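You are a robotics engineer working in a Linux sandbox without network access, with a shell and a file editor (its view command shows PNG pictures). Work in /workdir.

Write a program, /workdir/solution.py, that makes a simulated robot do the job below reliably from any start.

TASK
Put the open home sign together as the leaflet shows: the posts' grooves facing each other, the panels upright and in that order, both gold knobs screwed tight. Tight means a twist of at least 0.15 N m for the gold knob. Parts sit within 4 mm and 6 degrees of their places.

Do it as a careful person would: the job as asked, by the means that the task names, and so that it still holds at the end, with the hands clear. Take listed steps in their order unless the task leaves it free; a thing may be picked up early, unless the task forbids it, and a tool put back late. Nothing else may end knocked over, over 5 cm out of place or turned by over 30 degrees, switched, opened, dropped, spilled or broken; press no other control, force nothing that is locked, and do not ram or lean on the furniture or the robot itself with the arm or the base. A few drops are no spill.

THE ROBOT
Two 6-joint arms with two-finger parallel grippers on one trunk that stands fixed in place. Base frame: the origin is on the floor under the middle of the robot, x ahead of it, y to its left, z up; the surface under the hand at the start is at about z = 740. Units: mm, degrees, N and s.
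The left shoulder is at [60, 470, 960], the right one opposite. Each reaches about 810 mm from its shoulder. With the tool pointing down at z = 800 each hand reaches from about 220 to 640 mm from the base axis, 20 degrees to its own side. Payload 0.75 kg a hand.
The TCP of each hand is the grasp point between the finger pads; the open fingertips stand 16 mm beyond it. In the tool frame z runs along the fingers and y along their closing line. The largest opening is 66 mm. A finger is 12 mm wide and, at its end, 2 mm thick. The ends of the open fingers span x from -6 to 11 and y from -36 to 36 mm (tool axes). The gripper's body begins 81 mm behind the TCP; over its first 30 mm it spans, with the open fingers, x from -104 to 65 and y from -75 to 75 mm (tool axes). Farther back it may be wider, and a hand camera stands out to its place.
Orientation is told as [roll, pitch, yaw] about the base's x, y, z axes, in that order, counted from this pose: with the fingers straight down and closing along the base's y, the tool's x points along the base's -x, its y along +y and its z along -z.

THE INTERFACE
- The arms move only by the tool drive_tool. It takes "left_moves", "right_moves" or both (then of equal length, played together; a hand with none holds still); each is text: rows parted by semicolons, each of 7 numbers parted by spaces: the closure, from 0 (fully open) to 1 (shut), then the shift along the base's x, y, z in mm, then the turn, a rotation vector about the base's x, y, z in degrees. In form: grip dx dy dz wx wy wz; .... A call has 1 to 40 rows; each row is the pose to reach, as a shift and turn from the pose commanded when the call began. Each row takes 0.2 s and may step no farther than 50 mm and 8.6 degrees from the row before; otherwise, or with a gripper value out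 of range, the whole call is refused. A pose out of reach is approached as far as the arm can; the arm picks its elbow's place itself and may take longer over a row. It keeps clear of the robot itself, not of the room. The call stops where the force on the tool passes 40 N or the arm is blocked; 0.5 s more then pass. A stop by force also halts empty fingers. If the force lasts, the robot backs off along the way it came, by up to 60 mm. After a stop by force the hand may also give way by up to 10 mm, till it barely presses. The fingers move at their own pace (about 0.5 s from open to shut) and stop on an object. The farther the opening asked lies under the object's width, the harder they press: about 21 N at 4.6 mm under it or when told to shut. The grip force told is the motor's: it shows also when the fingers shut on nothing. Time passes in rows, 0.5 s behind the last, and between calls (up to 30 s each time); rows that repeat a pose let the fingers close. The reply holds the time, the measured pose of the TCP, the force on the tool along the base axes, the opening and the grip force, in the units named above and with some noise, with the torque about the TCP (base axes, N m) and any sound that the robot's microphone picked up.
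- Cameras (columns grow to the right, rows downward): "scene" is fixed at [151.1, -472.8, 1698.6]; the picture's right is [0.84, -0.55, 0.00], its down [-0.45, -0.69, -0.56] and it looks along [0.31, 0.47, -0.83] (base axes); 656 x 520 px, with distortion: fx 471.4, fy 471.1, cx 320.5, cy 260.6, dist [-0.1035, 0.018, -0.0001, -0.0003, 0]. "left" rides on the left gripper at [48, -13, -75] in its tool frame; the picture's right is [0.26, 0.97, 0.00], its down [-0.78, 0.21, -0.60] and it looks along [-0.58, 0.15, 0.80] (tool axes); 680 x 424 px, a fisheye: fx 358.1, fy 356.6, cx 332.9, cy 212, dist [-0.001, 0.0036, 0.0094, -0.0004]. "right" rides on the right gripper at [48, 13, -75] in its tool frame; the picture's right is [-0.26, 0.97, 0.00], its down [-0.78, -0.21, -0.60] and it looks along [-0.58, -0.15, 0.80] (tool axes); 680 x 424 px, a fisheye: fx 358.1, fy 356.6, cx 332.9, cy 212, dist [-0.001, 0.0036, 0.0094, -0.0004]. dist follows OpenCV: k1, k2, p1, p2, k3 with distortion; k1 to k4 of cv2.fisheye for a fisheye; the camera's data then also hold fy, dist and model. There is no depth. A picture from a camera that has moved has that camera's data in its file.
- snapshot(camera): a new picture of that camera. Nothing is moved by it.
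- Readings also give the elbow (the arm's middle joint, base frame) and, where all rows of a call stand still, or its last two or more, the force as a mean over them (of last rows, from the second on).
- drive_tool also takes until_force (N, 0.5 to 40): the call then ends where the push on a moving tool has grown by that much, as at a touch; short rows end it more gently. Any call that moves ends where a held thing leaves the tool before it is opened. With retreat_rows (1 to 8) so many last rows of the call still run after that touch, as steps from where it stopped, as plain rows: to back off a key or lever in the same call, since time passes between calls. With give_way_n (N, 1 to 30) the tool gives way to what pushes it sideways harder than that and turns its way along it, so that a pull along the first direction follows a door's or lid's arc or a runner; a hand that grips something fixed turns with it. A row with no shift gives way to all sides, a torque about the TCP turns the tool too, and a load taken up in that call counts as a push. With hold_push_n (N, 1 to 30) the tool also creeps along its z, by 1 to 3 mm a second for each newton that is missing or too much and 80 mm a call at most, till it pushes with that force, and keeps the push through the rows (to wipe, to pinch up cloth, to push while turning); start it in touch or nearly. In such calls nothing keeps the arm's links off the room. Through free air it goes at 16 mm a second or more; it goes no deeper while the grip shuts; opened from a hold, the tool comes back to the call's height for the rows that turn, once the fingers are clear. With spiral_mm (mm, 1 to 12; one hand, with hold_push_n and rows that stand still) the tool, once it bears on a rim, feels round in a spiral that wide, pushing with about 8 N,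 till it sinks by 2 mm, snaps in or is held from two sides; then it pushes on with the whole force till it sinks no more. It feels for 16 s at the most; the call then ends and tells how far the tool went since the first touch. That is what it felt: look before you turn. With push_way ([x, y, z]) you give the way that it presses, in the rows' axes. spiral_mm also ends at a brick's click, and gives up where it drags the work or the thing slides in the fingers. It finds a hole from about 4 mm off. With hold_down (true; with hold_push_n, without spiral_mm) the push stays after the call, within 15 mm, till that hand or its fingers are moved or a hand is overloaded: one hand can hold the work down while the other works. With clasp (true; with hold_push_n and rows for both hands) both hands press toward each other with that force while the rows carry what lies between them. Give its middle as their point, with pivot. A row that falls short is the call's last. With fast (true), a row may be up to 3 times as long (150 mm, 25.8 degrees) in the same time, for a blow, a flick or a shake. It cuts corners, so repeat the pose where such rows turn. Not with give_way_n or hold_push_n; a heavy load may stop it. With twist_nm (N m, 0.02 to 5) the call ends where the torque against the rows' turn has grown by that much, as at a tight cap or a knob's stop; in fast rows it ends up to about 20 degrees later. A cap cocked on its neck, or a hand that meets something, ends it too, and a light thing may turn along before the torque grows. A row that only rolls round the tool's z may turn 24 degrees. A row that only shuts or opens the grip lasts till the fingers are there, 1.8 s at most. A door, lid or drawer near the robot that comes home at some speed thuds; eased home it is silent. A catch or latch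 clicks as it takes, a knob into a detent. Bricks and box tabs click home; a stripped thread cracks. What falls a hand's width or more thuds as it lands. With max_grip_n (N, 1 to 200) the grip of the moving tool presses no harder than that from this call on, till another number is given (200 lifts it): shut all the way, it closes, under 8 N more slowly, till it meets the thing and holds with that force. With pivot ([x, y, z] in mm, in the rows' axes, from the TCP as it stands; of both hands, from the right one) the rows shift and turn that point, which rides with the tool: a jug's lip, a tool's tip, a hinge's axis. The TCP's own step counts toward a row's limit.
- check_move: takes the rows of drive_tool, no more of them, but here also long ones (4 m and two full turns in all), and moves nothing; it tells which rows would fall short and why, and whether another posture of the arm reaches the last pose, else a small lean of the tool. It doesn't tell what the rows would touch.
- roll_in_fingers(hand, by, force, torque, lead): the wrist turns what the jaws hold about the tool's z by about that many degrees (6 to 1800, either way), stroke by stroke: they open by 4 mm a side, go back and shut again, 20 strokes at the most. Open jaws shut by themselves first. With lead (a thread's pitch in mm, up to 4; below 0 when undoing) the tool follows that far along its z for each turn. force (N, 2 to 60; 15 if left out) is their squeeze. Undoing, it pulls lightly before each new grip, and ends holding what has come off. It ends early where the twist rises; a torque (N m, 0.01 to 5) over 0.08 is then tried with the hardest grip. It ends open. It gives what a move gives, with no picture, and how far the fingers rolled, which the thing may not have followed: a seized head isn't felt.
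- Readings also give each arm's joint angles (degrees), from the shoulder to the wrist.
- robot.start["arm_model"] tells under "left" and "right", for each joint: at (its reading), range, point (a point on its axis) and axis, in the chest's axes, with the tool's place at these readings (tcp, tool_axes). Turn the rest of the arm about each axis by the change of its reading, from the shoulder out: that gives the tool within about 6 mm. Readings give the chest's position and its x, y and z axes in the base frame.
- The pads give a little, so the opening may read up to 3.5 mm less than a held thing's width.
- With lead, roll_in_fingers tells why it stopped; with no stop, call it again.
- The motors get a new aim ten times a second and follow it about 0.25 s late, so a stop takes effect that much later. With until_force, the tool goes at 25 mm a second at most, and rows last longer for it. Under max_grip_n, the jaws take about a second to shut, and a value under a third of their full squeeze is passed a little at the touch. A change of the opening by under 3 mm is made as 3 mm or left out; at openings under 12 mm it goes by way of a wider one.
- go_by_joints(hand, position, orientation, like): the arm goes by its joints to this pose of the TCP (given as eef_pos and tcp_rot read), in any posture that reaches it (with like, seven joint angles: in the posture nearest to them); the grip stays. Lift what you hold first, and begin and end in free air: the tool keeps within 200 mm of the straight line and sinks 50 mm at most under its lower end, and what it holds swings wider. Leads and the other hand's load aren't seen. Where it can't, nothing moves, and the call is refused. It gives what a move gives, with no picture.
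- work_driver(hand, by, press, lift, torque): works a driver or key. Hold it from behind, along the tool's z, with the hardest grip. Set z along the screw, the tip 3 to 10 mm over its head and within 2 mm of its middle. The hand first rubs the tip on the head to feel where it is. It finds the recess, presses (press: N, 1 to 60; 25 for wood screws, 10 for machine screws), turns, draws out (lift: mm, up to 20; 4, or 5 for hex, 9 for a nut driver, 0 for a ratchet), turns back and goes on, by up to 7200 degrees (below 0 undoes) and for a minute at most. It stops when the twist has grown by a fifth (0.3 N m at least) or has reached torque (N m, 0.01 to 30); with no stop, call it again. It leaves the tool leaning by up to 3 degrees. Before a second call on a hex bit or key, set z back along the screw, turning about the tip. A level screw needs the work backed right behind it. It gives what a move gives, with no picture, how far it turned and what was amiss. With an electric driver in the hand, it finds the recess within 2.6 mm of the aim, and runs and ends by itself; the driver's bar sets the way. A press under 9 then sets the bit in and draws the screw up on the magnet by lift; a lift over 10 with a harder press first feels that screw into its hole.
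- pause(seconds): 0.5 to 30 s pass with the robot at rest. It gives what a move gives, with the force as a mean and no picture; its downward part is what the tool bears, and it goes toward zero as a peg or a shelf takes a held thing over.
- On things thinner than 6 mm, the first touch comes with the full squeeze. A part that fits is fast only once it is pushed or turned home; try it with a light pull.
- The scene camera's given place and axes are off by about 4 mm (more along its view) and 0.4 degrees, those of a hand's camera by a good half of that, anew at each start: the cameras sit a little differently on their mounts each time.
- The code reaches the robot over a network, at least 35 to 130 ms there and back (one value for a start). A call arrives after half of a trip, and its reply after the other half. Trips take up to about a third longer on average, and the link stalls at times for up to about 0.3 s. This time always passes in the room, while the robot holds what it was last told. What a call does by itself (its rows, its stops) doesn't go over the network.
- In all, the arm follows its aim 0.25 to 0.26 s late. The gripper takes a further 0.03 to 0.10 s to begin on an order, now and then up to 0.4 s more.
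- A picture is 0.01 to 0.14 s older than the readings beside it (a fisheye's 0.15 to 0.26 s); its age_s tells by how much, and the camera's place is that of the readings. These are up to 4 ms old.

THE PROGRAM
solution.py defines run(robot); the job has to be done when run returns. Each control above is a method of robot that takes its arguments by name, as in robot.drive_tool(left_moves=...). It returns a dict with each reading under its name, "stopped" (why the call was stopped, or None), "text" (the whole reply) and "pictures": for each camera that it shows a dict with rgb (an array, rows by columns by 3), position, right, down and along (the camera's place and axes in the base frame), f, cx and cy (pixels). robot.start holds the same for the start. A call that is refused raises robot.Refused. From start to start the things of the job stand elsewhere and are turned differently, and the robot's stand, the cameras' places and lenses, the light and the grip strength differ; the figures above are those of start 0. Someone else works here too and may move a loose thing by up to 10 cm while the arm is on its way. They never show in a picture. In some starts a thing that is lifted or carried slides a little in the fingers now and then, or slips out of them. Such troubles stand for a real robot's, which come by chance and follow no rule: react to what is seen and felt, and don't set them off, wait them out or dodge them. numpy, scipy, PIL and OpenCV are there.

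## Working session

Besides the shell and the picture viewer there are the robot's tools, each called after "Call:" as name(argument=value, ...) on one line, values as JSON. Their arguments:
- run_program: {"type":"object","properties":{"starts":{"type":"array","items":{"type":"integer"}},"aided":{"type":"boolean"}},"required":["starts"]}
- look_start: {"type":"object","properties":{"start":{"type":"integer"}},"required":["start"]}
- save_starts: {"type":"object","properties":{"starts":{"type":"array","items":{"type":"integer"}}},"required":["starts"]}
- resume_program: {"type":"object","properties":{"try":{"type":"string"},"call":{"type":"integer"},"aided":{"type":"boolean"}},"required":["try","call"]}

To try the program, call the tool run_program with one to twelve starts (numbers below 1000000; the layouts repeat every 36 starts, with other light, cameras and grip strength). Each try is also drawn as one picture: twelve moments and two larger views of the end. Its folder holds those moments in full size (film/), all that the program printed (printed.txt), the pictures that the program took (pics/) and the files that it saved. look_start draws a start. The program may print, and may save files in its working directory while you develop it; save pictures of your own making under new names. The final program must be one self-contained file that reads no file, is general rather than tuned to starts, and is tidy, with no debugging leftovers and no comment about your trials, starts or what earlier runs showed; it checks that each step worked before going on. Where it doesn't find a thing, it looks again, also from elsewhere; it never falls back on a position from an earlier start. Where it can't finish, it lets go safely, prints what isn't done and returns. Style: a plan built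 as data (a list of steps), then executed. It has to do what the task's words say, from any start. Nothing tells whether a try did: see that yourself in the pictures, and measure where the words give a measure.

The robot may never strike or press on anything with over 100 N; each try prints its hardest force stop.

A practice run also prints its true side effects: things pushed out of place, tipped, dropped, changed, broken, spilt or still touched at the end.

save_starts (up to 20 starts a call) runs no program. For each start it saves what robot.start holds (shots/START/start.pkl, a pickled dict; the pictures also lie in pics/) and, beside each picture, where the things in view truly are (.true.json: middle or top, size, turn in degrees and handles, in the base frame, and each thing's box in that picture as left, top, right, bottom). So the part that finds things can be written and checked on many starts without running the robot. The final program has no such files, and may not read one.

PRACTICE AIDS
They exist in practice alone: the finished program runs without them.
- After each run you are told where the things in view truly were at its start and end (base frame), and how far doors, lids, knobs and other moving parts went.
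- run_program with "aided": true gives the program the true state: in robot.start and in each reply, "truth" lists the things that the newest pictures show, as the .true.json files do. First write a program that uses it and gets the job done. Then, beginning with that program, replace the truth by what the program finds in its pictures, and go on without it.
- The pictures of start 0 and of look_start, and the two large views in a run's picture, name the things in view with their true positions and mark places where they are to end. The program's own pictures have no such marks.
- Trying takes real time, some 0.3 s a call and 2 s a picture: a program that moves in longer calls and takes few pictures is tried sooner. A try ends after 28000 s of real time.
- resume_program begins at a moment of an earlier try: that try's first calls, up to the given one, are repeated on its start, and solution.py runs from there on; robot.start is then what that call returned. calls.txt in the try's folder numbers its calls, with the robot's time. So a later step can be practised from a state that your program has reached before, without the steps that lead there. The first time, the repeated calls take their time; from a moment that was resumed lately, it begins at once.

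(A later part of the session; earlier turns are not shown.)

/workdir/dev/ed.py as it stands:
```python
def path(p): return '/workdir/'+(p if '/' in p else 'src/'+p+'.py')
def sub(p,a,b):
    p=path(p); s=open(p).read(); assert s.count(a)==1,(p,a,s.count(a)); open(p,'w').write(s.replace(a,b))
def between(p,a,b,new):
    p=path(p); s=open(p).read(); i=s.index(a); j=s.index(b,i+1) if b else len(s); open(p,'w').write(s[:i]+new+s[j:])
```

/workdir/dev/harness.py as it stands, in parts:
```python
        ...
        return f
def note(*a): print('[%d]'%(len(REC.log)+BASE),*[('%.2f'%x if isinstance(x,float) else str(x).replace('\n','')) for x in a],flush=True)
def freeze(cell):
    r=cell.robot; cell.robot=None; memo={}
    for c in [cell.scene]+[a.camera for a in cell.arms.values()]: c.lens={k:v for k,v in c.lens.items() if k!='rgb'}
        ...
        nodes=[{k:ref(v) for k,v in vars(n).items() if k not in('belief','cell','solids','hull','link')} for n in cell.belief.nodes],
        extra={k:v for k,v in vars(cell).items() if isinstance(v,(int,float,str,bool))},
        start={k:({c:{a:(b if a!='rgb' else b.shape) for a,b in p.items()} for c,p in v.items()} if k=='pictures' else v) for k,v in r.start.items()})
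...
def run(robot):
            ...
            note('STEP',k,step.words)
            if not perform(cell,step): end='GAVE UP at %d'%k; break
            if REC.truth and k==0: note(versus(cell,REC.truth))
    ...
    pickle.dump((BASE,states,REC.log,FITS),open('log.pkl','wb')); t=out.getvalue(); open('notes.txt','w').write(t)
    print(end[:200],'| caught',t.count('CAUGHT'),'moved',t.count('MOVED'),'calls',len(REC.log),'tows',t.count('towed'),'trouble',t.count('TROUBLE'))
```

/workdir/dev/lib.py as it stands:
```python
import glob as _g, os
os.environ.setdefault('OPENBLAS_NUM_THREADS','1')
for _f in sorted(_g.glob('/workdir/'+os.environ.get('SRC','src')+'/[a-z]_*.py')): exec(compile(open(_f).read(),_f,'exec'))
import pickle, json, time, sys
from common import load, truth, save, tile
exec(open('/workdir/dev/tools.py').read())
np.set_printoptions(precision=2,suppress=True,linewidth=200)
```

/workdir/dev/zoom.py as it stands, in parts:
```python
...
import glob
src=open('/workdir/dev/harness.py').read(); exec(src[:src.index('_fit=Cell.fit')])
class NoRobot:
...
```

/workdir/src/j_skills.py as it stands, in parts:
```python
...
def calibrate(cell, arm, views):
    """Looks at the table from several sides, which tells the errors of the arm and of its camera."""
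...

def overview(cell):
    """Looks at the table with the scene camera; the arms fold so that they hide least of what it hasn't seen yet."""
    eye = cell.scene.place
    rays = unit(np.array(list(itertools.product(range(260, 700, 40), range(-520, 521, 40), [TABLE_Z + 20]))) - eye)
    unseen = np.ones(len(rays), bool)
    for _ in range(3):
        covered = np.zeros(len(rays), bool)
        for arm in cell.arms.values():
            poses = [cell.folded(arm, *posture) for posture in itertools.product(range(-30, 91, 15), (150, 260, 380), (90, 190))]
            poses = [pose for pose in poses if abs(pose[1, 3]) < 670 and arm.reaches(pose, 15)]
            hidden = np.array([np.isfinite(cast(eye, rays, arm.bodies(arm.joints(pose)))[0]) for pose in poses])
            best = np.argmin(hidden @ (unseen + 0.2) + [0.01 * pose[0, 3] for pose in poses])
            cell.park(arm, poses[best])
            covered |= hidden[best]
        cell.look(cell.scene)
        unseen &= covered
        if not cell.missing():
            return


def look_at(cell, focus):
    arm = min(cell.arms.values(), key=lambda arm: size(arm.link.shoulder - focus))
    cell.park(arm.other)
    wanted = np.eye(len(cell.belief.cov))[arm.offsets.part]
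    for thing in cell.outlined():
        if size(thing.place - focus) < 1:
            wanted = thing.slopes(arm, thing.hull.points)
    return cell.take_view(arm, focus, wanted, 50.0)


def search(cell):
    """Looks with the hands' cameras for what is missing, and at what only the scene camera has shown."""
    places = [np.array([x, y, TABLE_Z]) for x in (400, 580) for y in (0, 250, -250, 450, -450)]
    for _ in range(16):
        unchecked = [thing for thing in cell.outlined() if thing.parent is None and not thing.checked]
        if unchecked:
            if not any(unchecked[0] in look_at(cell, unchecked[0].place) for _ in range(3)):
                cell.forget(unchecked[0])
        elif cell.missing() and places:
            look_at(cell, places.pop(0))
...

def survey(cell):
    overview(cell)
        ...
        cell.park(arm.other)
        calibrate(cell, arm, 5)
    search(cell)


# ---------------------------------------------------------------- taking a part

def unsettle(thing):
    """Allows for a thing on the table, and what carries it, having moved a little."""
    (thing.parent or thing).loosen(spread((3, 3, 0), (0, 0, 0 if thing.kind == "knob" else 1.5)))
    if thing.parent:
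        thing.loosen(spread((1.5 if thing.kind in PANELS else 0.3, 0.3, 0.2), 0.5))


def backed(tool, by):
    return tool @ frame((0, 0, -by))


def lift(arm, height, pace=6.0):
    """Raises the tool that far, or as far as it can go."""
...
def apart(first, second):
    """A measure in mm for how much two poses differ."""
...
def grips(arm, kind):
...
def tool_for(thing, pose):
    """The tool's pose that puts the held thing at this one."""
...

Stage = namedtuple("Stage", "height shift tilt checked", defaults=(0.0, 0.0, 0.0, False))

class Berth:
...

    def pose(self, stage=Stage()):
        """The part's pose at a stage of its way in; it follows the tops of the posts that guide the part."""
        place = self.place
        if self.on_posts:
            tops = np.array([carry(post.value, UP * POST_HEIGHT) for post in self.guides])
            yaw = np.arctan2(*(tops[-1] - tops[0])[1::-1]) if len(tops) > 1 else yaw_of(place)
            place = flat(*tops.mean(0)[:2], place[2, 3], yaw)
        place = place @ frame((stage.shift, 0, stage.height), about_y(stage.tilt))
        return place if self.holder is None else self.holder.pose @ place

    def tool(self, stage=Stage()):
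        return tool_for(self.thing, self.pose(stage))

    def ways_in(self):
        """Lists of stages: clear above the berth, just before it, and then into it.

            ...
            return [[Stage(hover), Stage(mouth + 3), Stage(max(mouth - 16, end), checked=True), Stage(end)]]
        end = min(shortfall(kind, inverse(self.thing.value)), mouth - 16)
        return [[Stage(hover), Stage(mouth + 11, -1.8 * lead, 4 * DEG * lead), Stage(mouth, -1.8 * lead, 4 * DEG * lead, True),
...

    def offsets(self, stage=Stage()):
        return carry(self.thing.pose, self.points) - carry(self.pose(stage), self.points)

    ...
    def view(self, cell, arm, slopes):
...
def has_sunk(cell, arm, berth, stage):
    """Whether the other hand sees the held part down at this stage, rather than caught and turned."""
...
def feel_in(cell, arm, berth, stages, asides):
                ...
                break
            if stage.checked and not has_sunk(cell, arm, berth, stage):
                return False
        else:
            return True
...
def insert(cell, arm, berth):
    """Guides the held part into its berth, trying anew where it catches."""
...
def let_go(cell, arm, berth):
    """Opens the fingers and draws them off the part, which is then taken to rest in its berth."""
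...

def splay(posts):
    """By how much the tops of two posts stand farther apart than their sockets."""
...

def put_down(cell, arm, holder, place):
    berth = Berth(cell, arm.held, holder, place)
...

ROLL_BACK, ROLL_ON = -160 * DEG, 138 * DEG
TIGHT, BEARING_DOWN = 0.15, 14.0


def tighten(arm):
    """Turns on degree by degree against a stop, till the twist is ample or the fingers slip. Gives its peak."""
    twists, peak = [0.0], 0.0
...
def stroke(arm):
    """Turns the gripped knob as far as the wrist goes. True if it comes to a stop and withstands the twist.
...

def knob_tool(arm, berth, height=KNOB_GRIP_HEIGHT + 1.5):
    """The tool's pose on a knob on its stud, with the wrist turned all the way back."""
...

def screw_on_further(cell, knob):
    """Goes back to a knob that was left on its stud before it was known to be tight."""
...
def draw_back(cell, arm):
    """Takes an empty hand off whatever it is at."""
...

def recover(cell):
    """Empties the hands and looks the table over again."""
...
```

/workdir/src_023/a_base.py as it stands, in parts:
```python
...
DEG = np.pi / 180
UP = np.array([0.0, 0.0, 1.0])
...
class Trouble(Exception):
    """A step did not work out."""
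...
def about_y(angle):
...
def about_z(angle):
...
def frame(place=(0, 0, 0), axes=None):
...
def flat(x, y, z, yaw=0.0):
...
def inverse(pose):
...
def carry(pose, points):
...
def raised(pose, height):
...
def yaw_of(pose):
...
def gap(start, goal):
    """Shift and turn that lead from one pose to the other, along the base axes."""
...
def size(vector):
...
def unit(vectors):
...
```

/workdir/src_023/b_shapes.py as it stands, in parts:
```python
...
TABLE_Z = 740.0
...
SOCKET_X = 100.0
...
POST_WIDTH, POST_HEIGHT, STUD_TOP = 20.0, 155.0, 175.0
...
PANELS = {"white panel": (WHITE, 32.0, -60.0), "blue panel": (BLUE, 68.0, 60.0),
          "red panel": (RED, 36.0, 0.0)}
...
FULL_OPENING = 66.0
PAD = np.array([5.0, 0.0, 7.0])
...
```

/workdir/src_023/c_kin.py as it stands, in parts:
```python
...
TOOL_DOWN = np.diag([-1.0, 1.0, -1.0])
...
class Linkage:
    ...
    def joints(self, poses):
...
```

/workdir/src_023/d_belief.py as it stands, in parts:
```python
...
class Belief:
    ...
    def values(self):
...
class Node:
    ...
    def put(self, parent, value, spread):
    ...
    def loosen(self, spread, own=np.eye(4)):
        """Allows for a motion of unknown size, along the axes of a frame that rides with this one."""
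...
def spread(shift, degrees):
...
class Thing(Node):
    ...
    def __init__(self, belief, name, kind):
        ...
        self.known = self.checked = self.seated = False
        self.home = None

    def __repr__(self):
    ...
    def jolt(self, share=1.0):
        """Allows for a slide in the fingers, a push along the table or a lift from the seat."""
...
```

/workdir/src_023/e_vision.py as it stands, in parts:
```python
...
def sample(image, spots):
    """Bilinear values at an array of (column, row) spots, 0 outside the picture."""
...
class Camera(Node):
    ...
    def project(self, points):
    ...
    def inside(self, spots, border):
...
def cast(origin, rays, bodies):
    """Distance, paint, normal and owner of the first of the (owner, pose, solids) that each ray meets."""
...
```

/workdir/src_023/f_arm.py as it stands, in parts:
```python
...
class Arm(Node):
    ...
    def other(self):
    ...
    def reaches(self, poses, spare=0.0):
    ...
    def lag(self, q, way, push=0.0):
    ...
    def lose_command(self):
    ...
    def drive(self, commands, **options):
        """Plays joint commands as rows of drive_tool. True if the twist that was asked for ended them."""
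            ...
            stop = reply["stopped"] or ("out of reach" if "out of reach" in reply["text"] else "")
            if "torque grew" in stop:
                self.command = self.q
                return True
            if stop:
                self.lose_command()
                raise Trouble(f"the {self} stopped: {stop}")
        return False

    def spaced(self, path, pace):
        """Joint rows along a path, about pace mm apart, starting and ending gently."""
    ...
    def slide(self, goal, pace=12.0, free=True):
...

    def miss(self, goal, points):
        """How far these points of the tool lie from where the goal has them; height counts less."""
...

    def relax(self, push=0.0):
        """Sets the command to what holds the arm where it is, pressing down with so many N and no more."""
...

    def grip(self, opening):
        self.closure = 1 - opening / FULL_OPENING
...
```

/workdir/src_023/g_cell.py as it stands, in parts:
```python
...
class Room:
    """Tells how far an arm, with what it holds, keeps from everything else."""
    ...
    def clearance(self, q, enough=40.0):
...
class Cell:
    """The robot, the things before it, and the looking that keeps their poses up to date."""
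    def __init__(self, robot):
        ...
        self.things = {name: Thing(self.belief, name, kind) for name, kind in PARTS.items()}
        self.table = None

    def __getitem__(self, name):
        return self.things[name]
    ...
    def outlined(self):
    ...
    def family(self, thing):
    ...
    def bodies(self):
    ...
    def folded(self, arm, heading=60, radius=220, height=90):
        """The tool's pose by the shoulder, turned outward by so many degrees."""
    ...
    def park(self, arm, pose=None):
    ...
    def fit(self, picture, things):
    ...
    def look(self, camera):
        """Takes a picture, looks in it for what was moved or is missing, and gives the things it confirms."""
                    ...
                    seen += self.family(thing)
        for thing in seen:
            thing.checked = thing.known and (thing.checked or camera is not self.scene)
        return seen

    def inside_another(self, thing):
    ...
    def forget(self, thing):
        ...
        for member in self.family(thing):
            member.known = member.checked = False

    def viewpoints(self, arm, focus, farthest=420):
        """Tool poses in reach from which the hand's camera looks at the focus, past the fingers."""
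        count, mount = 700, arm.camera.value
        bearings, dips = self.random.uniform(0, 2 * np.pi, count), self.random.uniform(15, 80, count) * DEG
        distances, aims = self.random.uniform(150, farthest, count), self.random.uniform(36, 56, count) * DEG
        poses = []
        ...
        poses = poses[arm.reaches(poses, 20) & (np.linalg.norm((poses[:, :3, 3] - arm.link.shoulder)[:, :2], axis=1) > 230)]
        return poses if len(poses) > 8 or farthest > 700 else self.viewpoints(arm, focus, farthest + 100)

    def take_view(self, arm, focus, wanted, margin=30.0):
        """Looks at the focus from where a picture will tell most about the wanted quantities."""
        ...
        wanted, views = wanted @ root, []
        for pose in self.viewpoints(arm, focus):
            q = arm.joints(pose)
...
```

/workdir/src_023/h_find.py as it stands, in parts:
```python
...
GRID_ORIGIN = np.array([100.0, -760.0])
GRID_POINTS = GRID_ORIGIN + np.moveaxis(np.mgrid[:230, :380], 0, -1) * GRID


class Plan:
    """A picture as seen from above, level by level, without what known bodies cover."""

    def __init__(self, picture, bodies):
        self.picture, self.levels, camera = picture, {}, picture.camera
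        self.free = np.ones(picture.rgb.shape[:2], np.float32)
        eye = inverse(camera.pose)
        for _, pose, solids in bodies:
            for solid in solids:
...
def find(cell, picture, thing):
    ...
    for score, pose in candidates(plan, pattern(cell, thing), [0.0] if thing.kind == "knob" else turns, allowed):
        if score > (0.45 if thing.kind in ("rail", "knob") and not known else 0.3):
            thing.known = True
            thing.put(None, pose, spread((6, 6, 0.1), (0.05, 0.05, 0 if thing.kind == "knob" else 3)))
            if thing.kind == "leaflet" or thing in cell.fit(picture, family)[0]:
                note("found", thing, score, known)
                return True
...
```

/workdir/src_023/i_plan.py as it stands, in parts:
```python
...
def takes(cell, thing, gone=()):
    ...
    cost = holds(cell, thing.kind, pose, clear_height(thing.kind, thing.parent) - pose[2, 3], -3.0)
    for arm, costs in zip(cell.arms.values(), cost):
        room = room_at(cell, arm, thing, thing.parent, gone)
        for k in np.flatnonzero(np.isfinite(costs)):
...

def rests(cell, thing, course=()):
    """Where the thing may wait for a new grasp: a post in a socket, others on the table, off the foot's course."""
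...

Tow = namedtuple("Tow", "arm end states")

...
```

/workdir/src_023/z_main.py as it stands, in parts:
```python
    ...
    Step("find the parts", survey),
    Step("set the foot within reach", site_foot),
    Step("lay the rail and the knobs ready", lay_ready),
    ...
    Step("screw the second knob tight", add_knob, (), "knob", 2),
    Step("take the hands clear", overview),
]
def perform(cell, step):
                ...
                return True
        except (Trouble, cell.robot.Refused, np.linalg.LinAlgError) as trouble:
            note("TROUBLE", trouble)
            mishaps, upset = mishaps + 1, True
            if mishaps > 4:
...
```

```bash
cd /workdir/dev && python - <<'E'
from ed import *
# ---- confirm
between('j_skills','def splay(posts):','def put_down','''def splay(cell, posts):
    """By how much the tops of the two posts may stand farther apart than their sockets, and the slopes of that."""
    tops = [carry(post.pose, UP * POST_HEIGHT) for post in posts]
    slopes = unit(tops[:1] - tops[1]) @ np.subtract(*(post.slopes(cell["foot"], [UP * POST_HEIGHT]) for post in posts))
    return size(tops[0] - tops[1]) - 2 * SOCKET_X + 1.5 * cell.doubt(slopes), slopes


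def confirm(cell, berth, watchers):
    """Checks by looking that the part has come to rest in its berth. A panel beside its groove splays the posts."""
    thing, posts = berth.thing, berth.guides * berth.in_grooves
    corners = thing.hull.points if thing.kind != "knob" else berth.points
    places = {thing: berth.place, **{post: seat("post", np.sign(post.value[0, 3])) for post in posts}}
    for arm in watchers * 2:
        thing.jolt(0.6)
        for post in posts:
            post.loosen(spread(0.2, (0, 1.5, 0)))
        seen = berth.view(cell, arm, [*berth.slopes(), splay(cell, posts)[1]] if posts else berth.slopes())
        off = np.abs(carry(thing.value, corners) - carry(berth.place, corners)).mean(0).max()
        sits = thing in seen and off < 2.5 and not (posts and splay(cell, posts)[0] > 5.5)
        note("placed", thing, thing in seen, off, gap(berth.place, thing.value) / spread(1, 1), posts and splay(cell, posts)[0])
        for part, place in places.items():
            part.put(berth.holder, place, SEATED)
        if sits:
            return
    raise Trouble(f"the {thing} doesn't sit in its place")


''')
# ---- arm
sub('f_arm','''            if "torque grew" in stop:
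                self.command = self.q
                return True
            if stop:
                self.lose_command()
                raise Trouble''','''            if stop:
                self.lose_command()
                if "torque grew" in stop:
                    self.command = self.q
                    return True
                raise Trouble''')
between('f_arm','    def miss(self, goal, points):','    def relax(self','''    def miss(self, goal, points, upward=0.3):
        """How far these points of the tool lie from where the goal has them; of the height, only that share counts."""
        return np.linalg.norm((carry(goal, points) - carry(self.pose, points)) * (1, 1, upward), axis=1).max()

    def aim(self, goal, points=(PAD,), tolerance=0.8, upward=0.3):
        """Corrects till the points are in place. The joints move in small jerks, so it may take some goes."""
        for attempt in range(12):
            if self.miss(goal, points, upward) < tolerance * (1 + attempt / 10):
                return
            self.slide(goal, 6.0)

    def roll(self, angle, step, **options):
        """Turns the last joint alone. True if the twist ended it; the arm's weight then rests on the work."""
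        angles = np.linspace(self.command[5], angle, int(abs(angle - self.command[5]) / step) + 2)[1:]
        return self.drive([np.r_[self.command[:5], angle] for angle in angles], **options)

''')
sub('f_arm','''    def grip(self, opening):''','''    def release(self, opening):
        """Opens the fingers while a push fades, so that the tool neither drops nor pulls the part up."""
        self.closure = 1 - opening / FULL_OPENING
        self.drive(np.linspace(self.command, self.q + self.lag(self.q, 0), 4)[1:])

    def grip(self, opening):''')
# ---- panel entry
sub('j_skills','''Stage = namedtuple("Stage", "height shift tilt checked", defaults=(0.0, 0.0, 0.0, False))''','''Stage = namedtuple("Stage", "height shift tilt checked aimed", defaults=(0.0, 0.0, 0.0, False, False))''')
between('j_skills','    def pose(self, stage=Stage()):','    def tool(self','''    def pose(self, stage=Stage()):
        """The part's pose at a stage of its way in. It follows the tops of the posts that guide the part.

        A shift counts from the post that it leads away from.
        """
        place, shift = self.place, stage.shift
        if self.on_posts:
            tops = np.array([carry(post.value, UP * POST_HEIGHT) for post in self.guides])
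            yaw = np.arctan2(*(tops[-1] - tops[0])[1::-1]) if len(tops) > 1 else yaw_of(place)
            place = flat(*tops.mean(0)[:2], place[2, 3], yaw)
            shift -= np.sign(shift) * (size(tops[-1] - tops[0]) / 2 - SOCKET_X)
        place = place @ frame((shift, 0, stage.height), about_y(stage.tilt))
        return place if self.holder is None else self.holder.pose @ place

''')
between('j_skills','        end = min(shortfall(kind','    def offsets(self','''        end = min(shortfall(kind, inverse(self.thing.value)), mouth - 20)
        return [[Stage(hover), Stage(mouth + 11, -1.8 * lead, tilt), Stage(mouth, -1.8 * lead, tilt, checked=True),
                 Stage(mouth - 2.5, 1.9 * lead, tilt, aimed=True), Stage(mouth - 13.5, 1.9 * lead, tilt, checked=True),
                 Stage(mouth - 20), Stage(end)] for lead, tilt in ((1, 4 * DEG), (-1, -4 * DEG))]

''')
sub('j_skills','''            if stage.checked and not has_sunk(cell, arm, berth, stage):
                return False
''','''            if stage.aimed:
                arm.aim(berth.tool(stage), carry(arm.held.value, berth.points), 0.7)
                note("shifted", berth.offsets(stage))
            if stage.checked and not has_sunk(cell, arm, berth, stage):
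                return False
''')
# ---- screwing
between('j_skills','ROLL_BACK, ROLL_ON =','def tighten','''ROLL_BACK, ROLL_ON = -160 * DEG, 138 * DEG
TIGHT, BEARING_DOWN, PRESSING_HOME = 0.15, 14.0, 25.0
SCREWING_HEIGHT = 14.5


''')
between('j_skills','def knob_tool(','def screw_on_further','''def knob_tool(arm, berth, higher=0.0):
    """The tool's pose on a knob on its stud, with the wrist turned all the way back."""
    tool = berth.pose() @ frame(UP * (SCREWING_HEIGHT + higher), TOOL_DOWN) @ frame(-PAD * UP)
    return tool @ frame(axes=about_z(ROLL_BACK - arm.joints(tool)[5]))


def grip_knob(arm, berth, higher=0.0):
    """Takes a new grip. The open fingers turn back well above the rail."""
    arm.release(42)
    lift(arm, max(knob_tool(arm, berth, 7.0)[2, 3] - arm.place[2], 1.0))
    arm.roll(ROLL_BACK, 22 * DEG)
    arm.aim(knob_tool(arm, berth, higher), [PAD * UP], 1.0, 0.65)
    arm.grip(0)
    note("stroke", arm.opening, arm.place - knob_tool(arm, berth)[:3, 3])


def screw_down(cell, arm, berth):
    """Turns the knob between the fingers down its stud, stroke by stroke, till two grips in a row find it tight."""
    knob, tight = berth.thing, 0
    if min(Room(arm, cell.family(berth.holder)).clearance(np.r_[arm.q[:5], roll]) for roll in np.arange(-3, 3.1, 0.5)) < 15:
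        cell.park(arm.other)
    for _ in range(18):
        if not grips(arm, "knob"):
            raise Trouble(f"the {knob} has come off its stud")
        tight = tight + 1 if stroke(arm) else 0
        if tight == 2:
            arm.relax(PRESSING_HOME)
            arm.relax(BEARING_DOWN / 2)
            arm.release(42)
            let_go(cell, arm, berth)
            confirm(cell, berth, [arm.other, arm])
            return
        grip_knob(arm, berth, 0.7 * tight)
    raise Trouble(f"the {knob} doesn't get tight")


''')
# ---- stand threshold
sub('h_find','''        if score > (0.45 if thing.kind in ("rail", "knob") and not known else 0.3):
            thing.known = True
            thing.put(None, pose, spread((6, 6, 0.1), (0.05, 0.05, 0 if thing.kind == "knob" else 3)))
            if thing.kind == "leaflet" or thing in cell.fit(picture, family)[0]:
''','''        if score > (0.14 if thing.kind == "stand" else 0.45 if thing.kind in ("rail", "knob") and not known else 0.3):
            thing.known = True
            thing.put(None, pose, spread((6, 6, 0.1), (0.05, 0.05, 0 if thing.kind == "knob" else 3)))
            seen = family if thing.kind == "leaflet" else cell.fit(picture, family)[0]
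            if thing in seen and (score > 0.3 or 2 * len(seen) > len(family)):
''')
E
grep -n "KNOB_GRIP_HEIGHT" ../src/*.py
```

```text
../src/i_plan.py:14:KNOB_GRIP_HEIGHT = 10.5
../src/i_plan.py:53:        height, yaws, tilts, pad = KNOB_GRIP_HEIGHT, range(0, 360, 20), (0, 15, 30, 40, 46, 52), PAD * UP
```

```bash
cd /workdir/dev && python - <<'E'
from ed import *
# ---- unseen map
sub('h_find','''GRID_POINTS = GRID_ORIGIN + np.moveaxis(np.mgrid[:230, :380], 0, -1) * GRID
''','''GRID_POINTS = GRID_ORIGIN + np.moveaxis(np.mgrid[:230, :380], 0, -1) * GRID
SPOTS = np.insert(GRID_POINTS[30:160:5, 40:-39:5], 2, TABLE_Z + 15, 2)


def hidden(camera, bodies):
    """For each spot on the table, whether a knob there would be too far off, or even partly out of sight."""
    rays, distance = unit(SPOTS - camera.place), np.linalg.norm(SPOTS - camera.place, axis=2)
    covered = cast(camera.place, rays.reshape(-1, 3), bodies)[0].reshape(distance.shape) < distance
    far = (distance > 420) & (camera.parent is not None)
    return ndimage.maximum_filter(covered | far | ~camera.inside(camera.project(SPOTS), 5), 3)
''')
sub('g_cell','''        self.table = None

''','''        self.table, self.unseen = None, np.ones(SPOTS.shape[:2])

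''')
sub('g_cell','''        for thing in seen:
            thing.checked = thing.known and (thing.checked or camera is not self.scene)
        return seen
''','''            if self.missing():
                self.unseen *= np.where(hidden(camera, self.bodies()), 1.0, 0.1)
        for thing in seen * (camera is not self.scene):
            thing.checked = thing.known
            if thing.kind == "post":
                read_faces(self, picture, thing)
        return seen
''')
sub('g_cell','''            member.known = member.checked = False
''','''            member.known = member.checked = False
        self.unseen[:] = 1.0
''')
between('j_skills','def overview(cell):','def survey','''def overview(cell):
    """Looks at the table with the scene camera; the arms fold so that they hide least of what it hasn't seen yet."""
    for _ in range(4):
        for arm in cell.arms.values():
            poses = [cell.folded(arm, *posture) for posture in itertools.product(range(-30, 91, 15), (150, 260, 380), (90, 190))]
            poses = [pose for pose in poses if abs(pose[1, 3]) < 670 and arm.reaches(pose, 15)]
            costs = [np.average(hidden(cell.scene, arm.bodies(arm.joints(pose))), weights=cell.unseen) + pose[0, 3] / 30000
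                     for pose in poses]
            cell.park(arm, poses[np.argmin(costs)])
        cell.look(cell.scene)
        if not cell.missing():
            return


def look_at(cell, focus, thing=None):
    arm = min(cell.arms.values(), key=lambda arm: size(arm.link.shoulder - focus))
    cell.park(arm.other)
    wanted = thing.slopes(arm, thing.hull.points) if thing else np.eye(len(cell.belief.cov))[arm.offsets.part]
    return cell.take_view(arm, focus, wanted, 50.0)


def search(cell):
    """Looks with the hands' cameras at what only the scene camera has shown, and for the rest where none has looked."""
    for _ in range(20):
        unchecked = [thing for thing in cell.outlined() if thing.parent is None and not thing.checked]
        if unchecked:
            if not any(unchecked[0] in look_at(cell, unchecked[0].place, unchecked[0]) for _ in range(3)):
                cell.forget(unchecked[0])
        elif cell.missing():
            free = (at_places(floor_space(cell, []), SPOTS[..., :2]) > 12) & (on_table(cell, SPOTS) > 0)
            focus = SPOTS.reshape(-1, 3)[ndimage.gaussian_filter(cell.unseen * free, 1.5).argmax()]
            cell.unseen[np.linalg.norm(SPOTS - focus, axis=2) < 70] *= 0.1
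            look_at(cell, focus)
    missing = [thing for thing in cell.missing() if thing.kind != "leaflet"]
    if missing:
        raise Trouble(f"not to be found: {missing}")


''')
sub('j_skills','''        calibrate(cell, arm, 5)
    search(cell)
''','''        calibrate(cell, arm, 5)
    search(cell)


def find_grooves(cell):
    """Looks at each post's faces till it is clear which has the groove. The post's x then points that way."""
    for post in loose(cell, "post"):
        for arm, _ in itertools.product(cell.arms.values(), range(4)):
            if len(post.faces) > 1:
                cell.park(arm.other)
                cell.take_view(arm, carry(post.pose, UP * 100), post.slopes(arm, post.hull.points),
                               bearing=yaw_of(post.pose) + post.faces[0] + np.pi)
                post.faces = post.faces[1:] + post.faces[:1]
        note("groove", post, post.faces)
        post.put(post.parent, post.value @ frame(axes=about_z(min(post.faces))), spread((0.4, 0.4, 0.3), 0.5))
        post.faces = [0.0]
''')
sub('g_cell','''    def viewpoints(self, arm, focus, farthest=420):
        """Tool poses in reach from which the hand's camera looks at the focus, past the fingers."""
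        count, mount = 700, arm.camera.value
        bearings, dips = self.random.uniform(0, 2 * np.pi, count), self.random.uniform(15, 80, count) * DEG
''','''    def viewpoints(self, arm, focus, about=None, farthest=420):
        """Tool poses in reach from which the hand's camera looks at the focus, past the fingers, along about a bearing."""
        count, mount = 700, arm.camera.value
        bearings = self.random.uniform(*((0, 2 * np.pi) if about is None else (about - 1, about + 1)), count)
        dips = self.random.uniform(15, 80 if about is None else 50, count) * DEG
''')
sub('g_cell','self.viewpoints(arm, focus, farthest + 100)','self.viewpoints(arm, focus, about, farthest + 100)')
sub('g_cell','def take_view(self, arm, focus, wanted, margin=30.0):','def take_view(self, arm, focus, wanted, margin=30.0, bearing=None):')
sub('g_cell','for pose in self.viewpoints(arm, focus):','for pose in self.viewpoints(arm, focus, bearing):')
sub('d_belief','''        self.home = None
''','''        self.home, self.faces = None, [quarter * np.pi / 2 for quarter in range(4)]
''')
open(path('h_find'),'a').write('''

def read_faces(cell, picture, post):
    """Of the faces that may have the post's groove, drops those that look plain, or keeps the one with its shadow."""
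    camera, stripes = picture.camera, [[(POST_WIDTH / 2, y, z) for z in range(40, 150, 5)] for y in (-6.7, -1.5, 0, 1.5, 6.7)]
    for face in post.faces:
        points = carry(post.pose @ frame(axes=about_z(face)), stripes)
        spots, distance = camera.project(points), np.linalg.norm(points - camera.place, axis=2)
        if len(post.faces) > 1:
            depth = cast(camera.place, unit(points - camera.place).reshape(-1, 3), cell.bodies())[0].reshape(distance.shape)
            clear = ((np.abs(depth - distance) < 1) & camera.inside(spots, 5)).all(0)
            clear &= np.linalg.norm(spots[0] - spots[-1], axis=1) > 8
            if clear.sum() >= 6:
                light = np.log(sample(picture.contrast, spots[:, clear])[..., 0] + 1)
                shade = np.median(light[[0, -1]].min(0) - light[1:-1], 1).max()
                post.faces = [face] if shade > 0.2 else [other for other in post.faces if other != face or shade > 0.08]
''')
sub('z_main','''    Step("set the foot within reach", site_foot),''','''    Step("find the posts' grooves", find_grooves),
    Step("set the foot within reach", site_foot),''')
# ---- recovery and giving up
between('j_skills','def recover(cell):',None,'''def set_aside(cell, arm):
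    """Stands a held part on the nearest free bit of the table."""
    thing = arm.held
    poses = free_places(cell, thing, yaw_of(thing.pose) + np.arange(8) * np.pi / 4)
    poses = poses[arm.reaches(tool_for(thing, poses), 5.0) & arm.reaches(tool_for(thing, raised(poses, 25)))]
    if not len(poses):
        raise Trouble(f"there is no room to set the {thing} down")
    put_down(cell, arm, None, min(poses, key=lambda pose: apart(pose, thing.pose)))


def empty_hands(cell, put_away=put_back):
    for arm in cell.arms.values():
        arm.reserved = []
        if arm.held and not grips(arm, arm.held.kind):
            arm.held.put(None, arm.held.pose, spread(0, 0))
            cell.forget(arm.held)
            arm.held = None
        if not arm.held:
            draw_back(cell, arm)
    for arm in cell.arms.values():
        if arm.held:
            put_away(cell, arm)


def fold_arms(cell):
    for arm in cell.arms.values():
        cell.park(arm)


def recover(cell):
    """Empties the hands and looks the table over again."""
    empty_hands(cell)
    for thing in cell.outlined():
        unsettle(thing)
    cell.unseen[:] = 1.0
    overview(cell)
    search(cell)
''')
between('i_plan','def rests(cell','Tow = namedtuple','''def free_places(cell, thing, turns):
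    """Poses on the table where the thing has room."""
    states = np.array(list(itertools.product(range(250, 620, 30), range(-420, 421, 30), turns)))
    rim = spread_out(states, border(*np.ptp(thing.hull.points, axis=0)[:2], 12.0))
    free = (at_places(floor_space(cell, [thing]), rim).min(1) > 32) & (on_table(cell, rim).min(1) > 25)
    return poses_of(states[free])


def rests(cell, thing, course=()):
    """Where the thing may wait for a new grasp: a post in a socket, others on the table, off the foot's course."""
    foot = cell["foot"]
    if thing.kind in ("post", *PANELS):
        taken = [np.sign(other.value[0, 3]) for other in cell.family(foot)[1:] if other is not thing]
        return np.reshape([foot.pose @ seat("post", end, quarters) for end in (-1, 1) for quarters in range(4)
                           if end not in taken and thing.kind == "post"], (-1, 4, 4))
    poses = free_places(cell, thing, np.arange(8) * np.pi / 4 if thing.kind == "rail" else [0.0])
    for state in course:
        poses = poses[foot.hull.distance(carry(inverse(poses_of(state)), poses[:, :3, 3] + 5 * UP)) > 60]
    return poses


''')
sub('i_plan','''    for arm, costs in zip(cell.arms.values(), cost):
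        room''','''    if thing.kind in PANELS and thing.parent is cell["foot"]:
        cost[:, [shortfall(thing.kind, grasp) > 0 for grasp in GRASPS[thing.kind][0]]] = np.inf
    for arm, costs in zip(cell.arms.values(), cost):
        room''')
sub('z_main','Step("take the hands clear", overview)','Step("take the hands clear", fold_arms)')
sub('z_main','''        except (Trouble, cell.robot.Refused, np.linalg.LinAlgError) as trouble:
            note("TROUBLE", trouble)
''','''        except Exception as trouble:
            note("TROUBLE", trouble)
            print(f"Trouble while trying to {step.words}: {trouble}")
''')
open(path('z_main'),'a').write('''

def give_up(cell):
    """Leaves things safe: a held part goes back, or else on the table, and the arms fold."""
    for action, *arguments in [(empty_hands, put_back), (empty_hands, set_aside), (fold_arms,)]:
        try:
            action(cell, *arguments)
        except Exception as trouble:
            print(f"Trouble while letting go: {trouble}")


def run(robot):
    cell = Cell(robot)
    for done, step in enumerate(PLAN):
        if not perform(cell, step):
            give_up(cell)
            print("Not done: " + "; ".join(step.words for step in PLAN[done:]))
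            return
    print("The sign is put together.")
''')
sub('dev/harness.py',"def note(*a): print(","def note(*a):\n    if a[0]=='TROUBLE' and not isinstance(a[1],Trouble): print('BUG',traceback.format_exc()[-900:])\n    print(")
sub('dev/harness.py',"end='GAVE UP at %d'%k; break","end='GAVE UP at %d'%k; give_up(cell); break")
sub('dev/harness.py',"isinstance(v,(int,float,str,bool))","isinstance(v,(int,float,str,bool,np.ndarray))")
sub('dev/harness.py',"'trouble',t.count('TROUBLE'))","'trouble',t.count('TROUBLE'),'bug',t.count('BUG'))")
E
sed -n '/def look(self/,/def inside_another/p' ../src/g_cell.py; sed -n '/^def border/,/^def pattern/p' ../src/h_find.py; python - <<'E'
from lib import *
print(SPOTS.shape,SPOTS[0,0],SPOTS[-1,-1]); print(border(189,5,12.).shape)
E
```

```text
    def look(self, camera):
        """Takes a picture, looks in it for what was moved or is missing, and gives the things it confirms."""
        picture = self.snapshot(camera)
        if camera is self.scene:
            find_table(self, picture)
        seen, astray = self.fit(picture, self.outlined())
        if seen or camera is self.scene:
            for thing in self.things.values():
                if thing.known and thing.kind == "knob" and self.inside_another(thing):
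                    self.forget(thing)
                if thing.parent is None and (thing in astray or not thing.known) and find(self, picture, thing):
                    seen += self.family(thing)
            if self.missing():
                self.unseen *= np.where(hidden(camera, self.bodies()), 1.0, 0.1)
        for thing in seen * (camera is not self.scene):
            thing.checked = thing.known
            if thing.kind == "post":
                read_faces(self, picture, thing)
        return seen

    def inside_another(self, thing):
def border(length, width, step=8.0):
    points = patch(length, width, step)
    return points[(np.abs(points) > np.array([length, width]) / 2 - 0.1).any(1)]


def pattern(cell, thing):
(26, 61, 3) [ 220. -600.  755.] [720. 600. 755.]
(2, 2)
```

```bash
cd /workdir; ls; ls src dev; wc -l src/*; cat dev/build.py; ls runs | tail -20
```

```text
dev
pics
runs
shots
solution.py
src
src_023
start0
view
dev:
build.py
calls.py
col.py
common.py
crop.py
e10.py
ed.py
exp2.py
explib.py
fit7.pkl
fits.pkl
geo.py
groove.pkl
hand.py
harness.py
kin.py
lib.py
lifts.py
n.sh
replay.py
sh.py
show.py
survey.py
survey2.py
t1.py
t10.py
t11.py
t12.py
t13.py
t14.py
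t15.py
t16.py
t17.py
t18.py
t19.py
t2.py
t20.py
t21.py
t22.py
t23.py
t24.py
t3.py
t30.py
t31.py
t4.py
t5.py
t6.py
t7.py
t8.py
t9.py
tools.py
top.py
tr.py
tw.py
zoom.py

src:
a_base.py
b_shapes.py
c_kin.py
d_belief.py
e_vision.py
f_arm.py
g_cell.py
h_find.py
i_plan.py
j_skills.py
z_main.py
   110 src/a_base.py
   157 src/b_shapes.py
    74 src/c_kin.py
   136 src/d_belief.py
   298 src/e_vision.py
   187 src/f_arm.py
   273 src/g_cell.py
   174 src/h_find.py
   388 src/i_plan.py
   684 src/j_skills.py
    64 src/z_main.py
  2545 total
import sys,glob,pickle,zlib,base64,argparse
p=argparse.ArgumentParser(); p.add_argument('--resume',nargs=2); p.add_argument('--last',type=int); p.add_argument('--extra'); p.add_argument('--final',action='store_true'); a=p.parse_args()
s=''.join(open(f).read().rstrip('\n')+'\n\n\n' for f in sorted(glob.glob('/workdir/src/[a-z]_*.py'))).rstrip('\n')+'\n'
if not a.final:
    r=None
    if a.resume:
        st=pickle.load(open(f'/workdir/runs/{a.resume[0]}/log.pkl','rb'))[1]; k=int(a.resume[1])
        r=(st[k][0],k,base64.b64encode(zlib.compress(st[k][1])).decode()); print('resume at call',r[0])
    s+=open('/workdir/dev/tools.py').read()+open('/workdir/dev/harness.py').read()+f'RESUME={r!r}\nLAST={a.last}\n'
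    if a.extra: s+=open(a.extra).read()
open('/workdir/solution.py','w').write(s)
020_start5
020_start6
020_start7
020_start8
020_start9
021_start8
022_start2
022_start25
023_start12
023_start13
023_start14
023_start15
023_start16
023_start17
023_start18
023_start19
023_start20
023_start21
023_start22
023_start23
```

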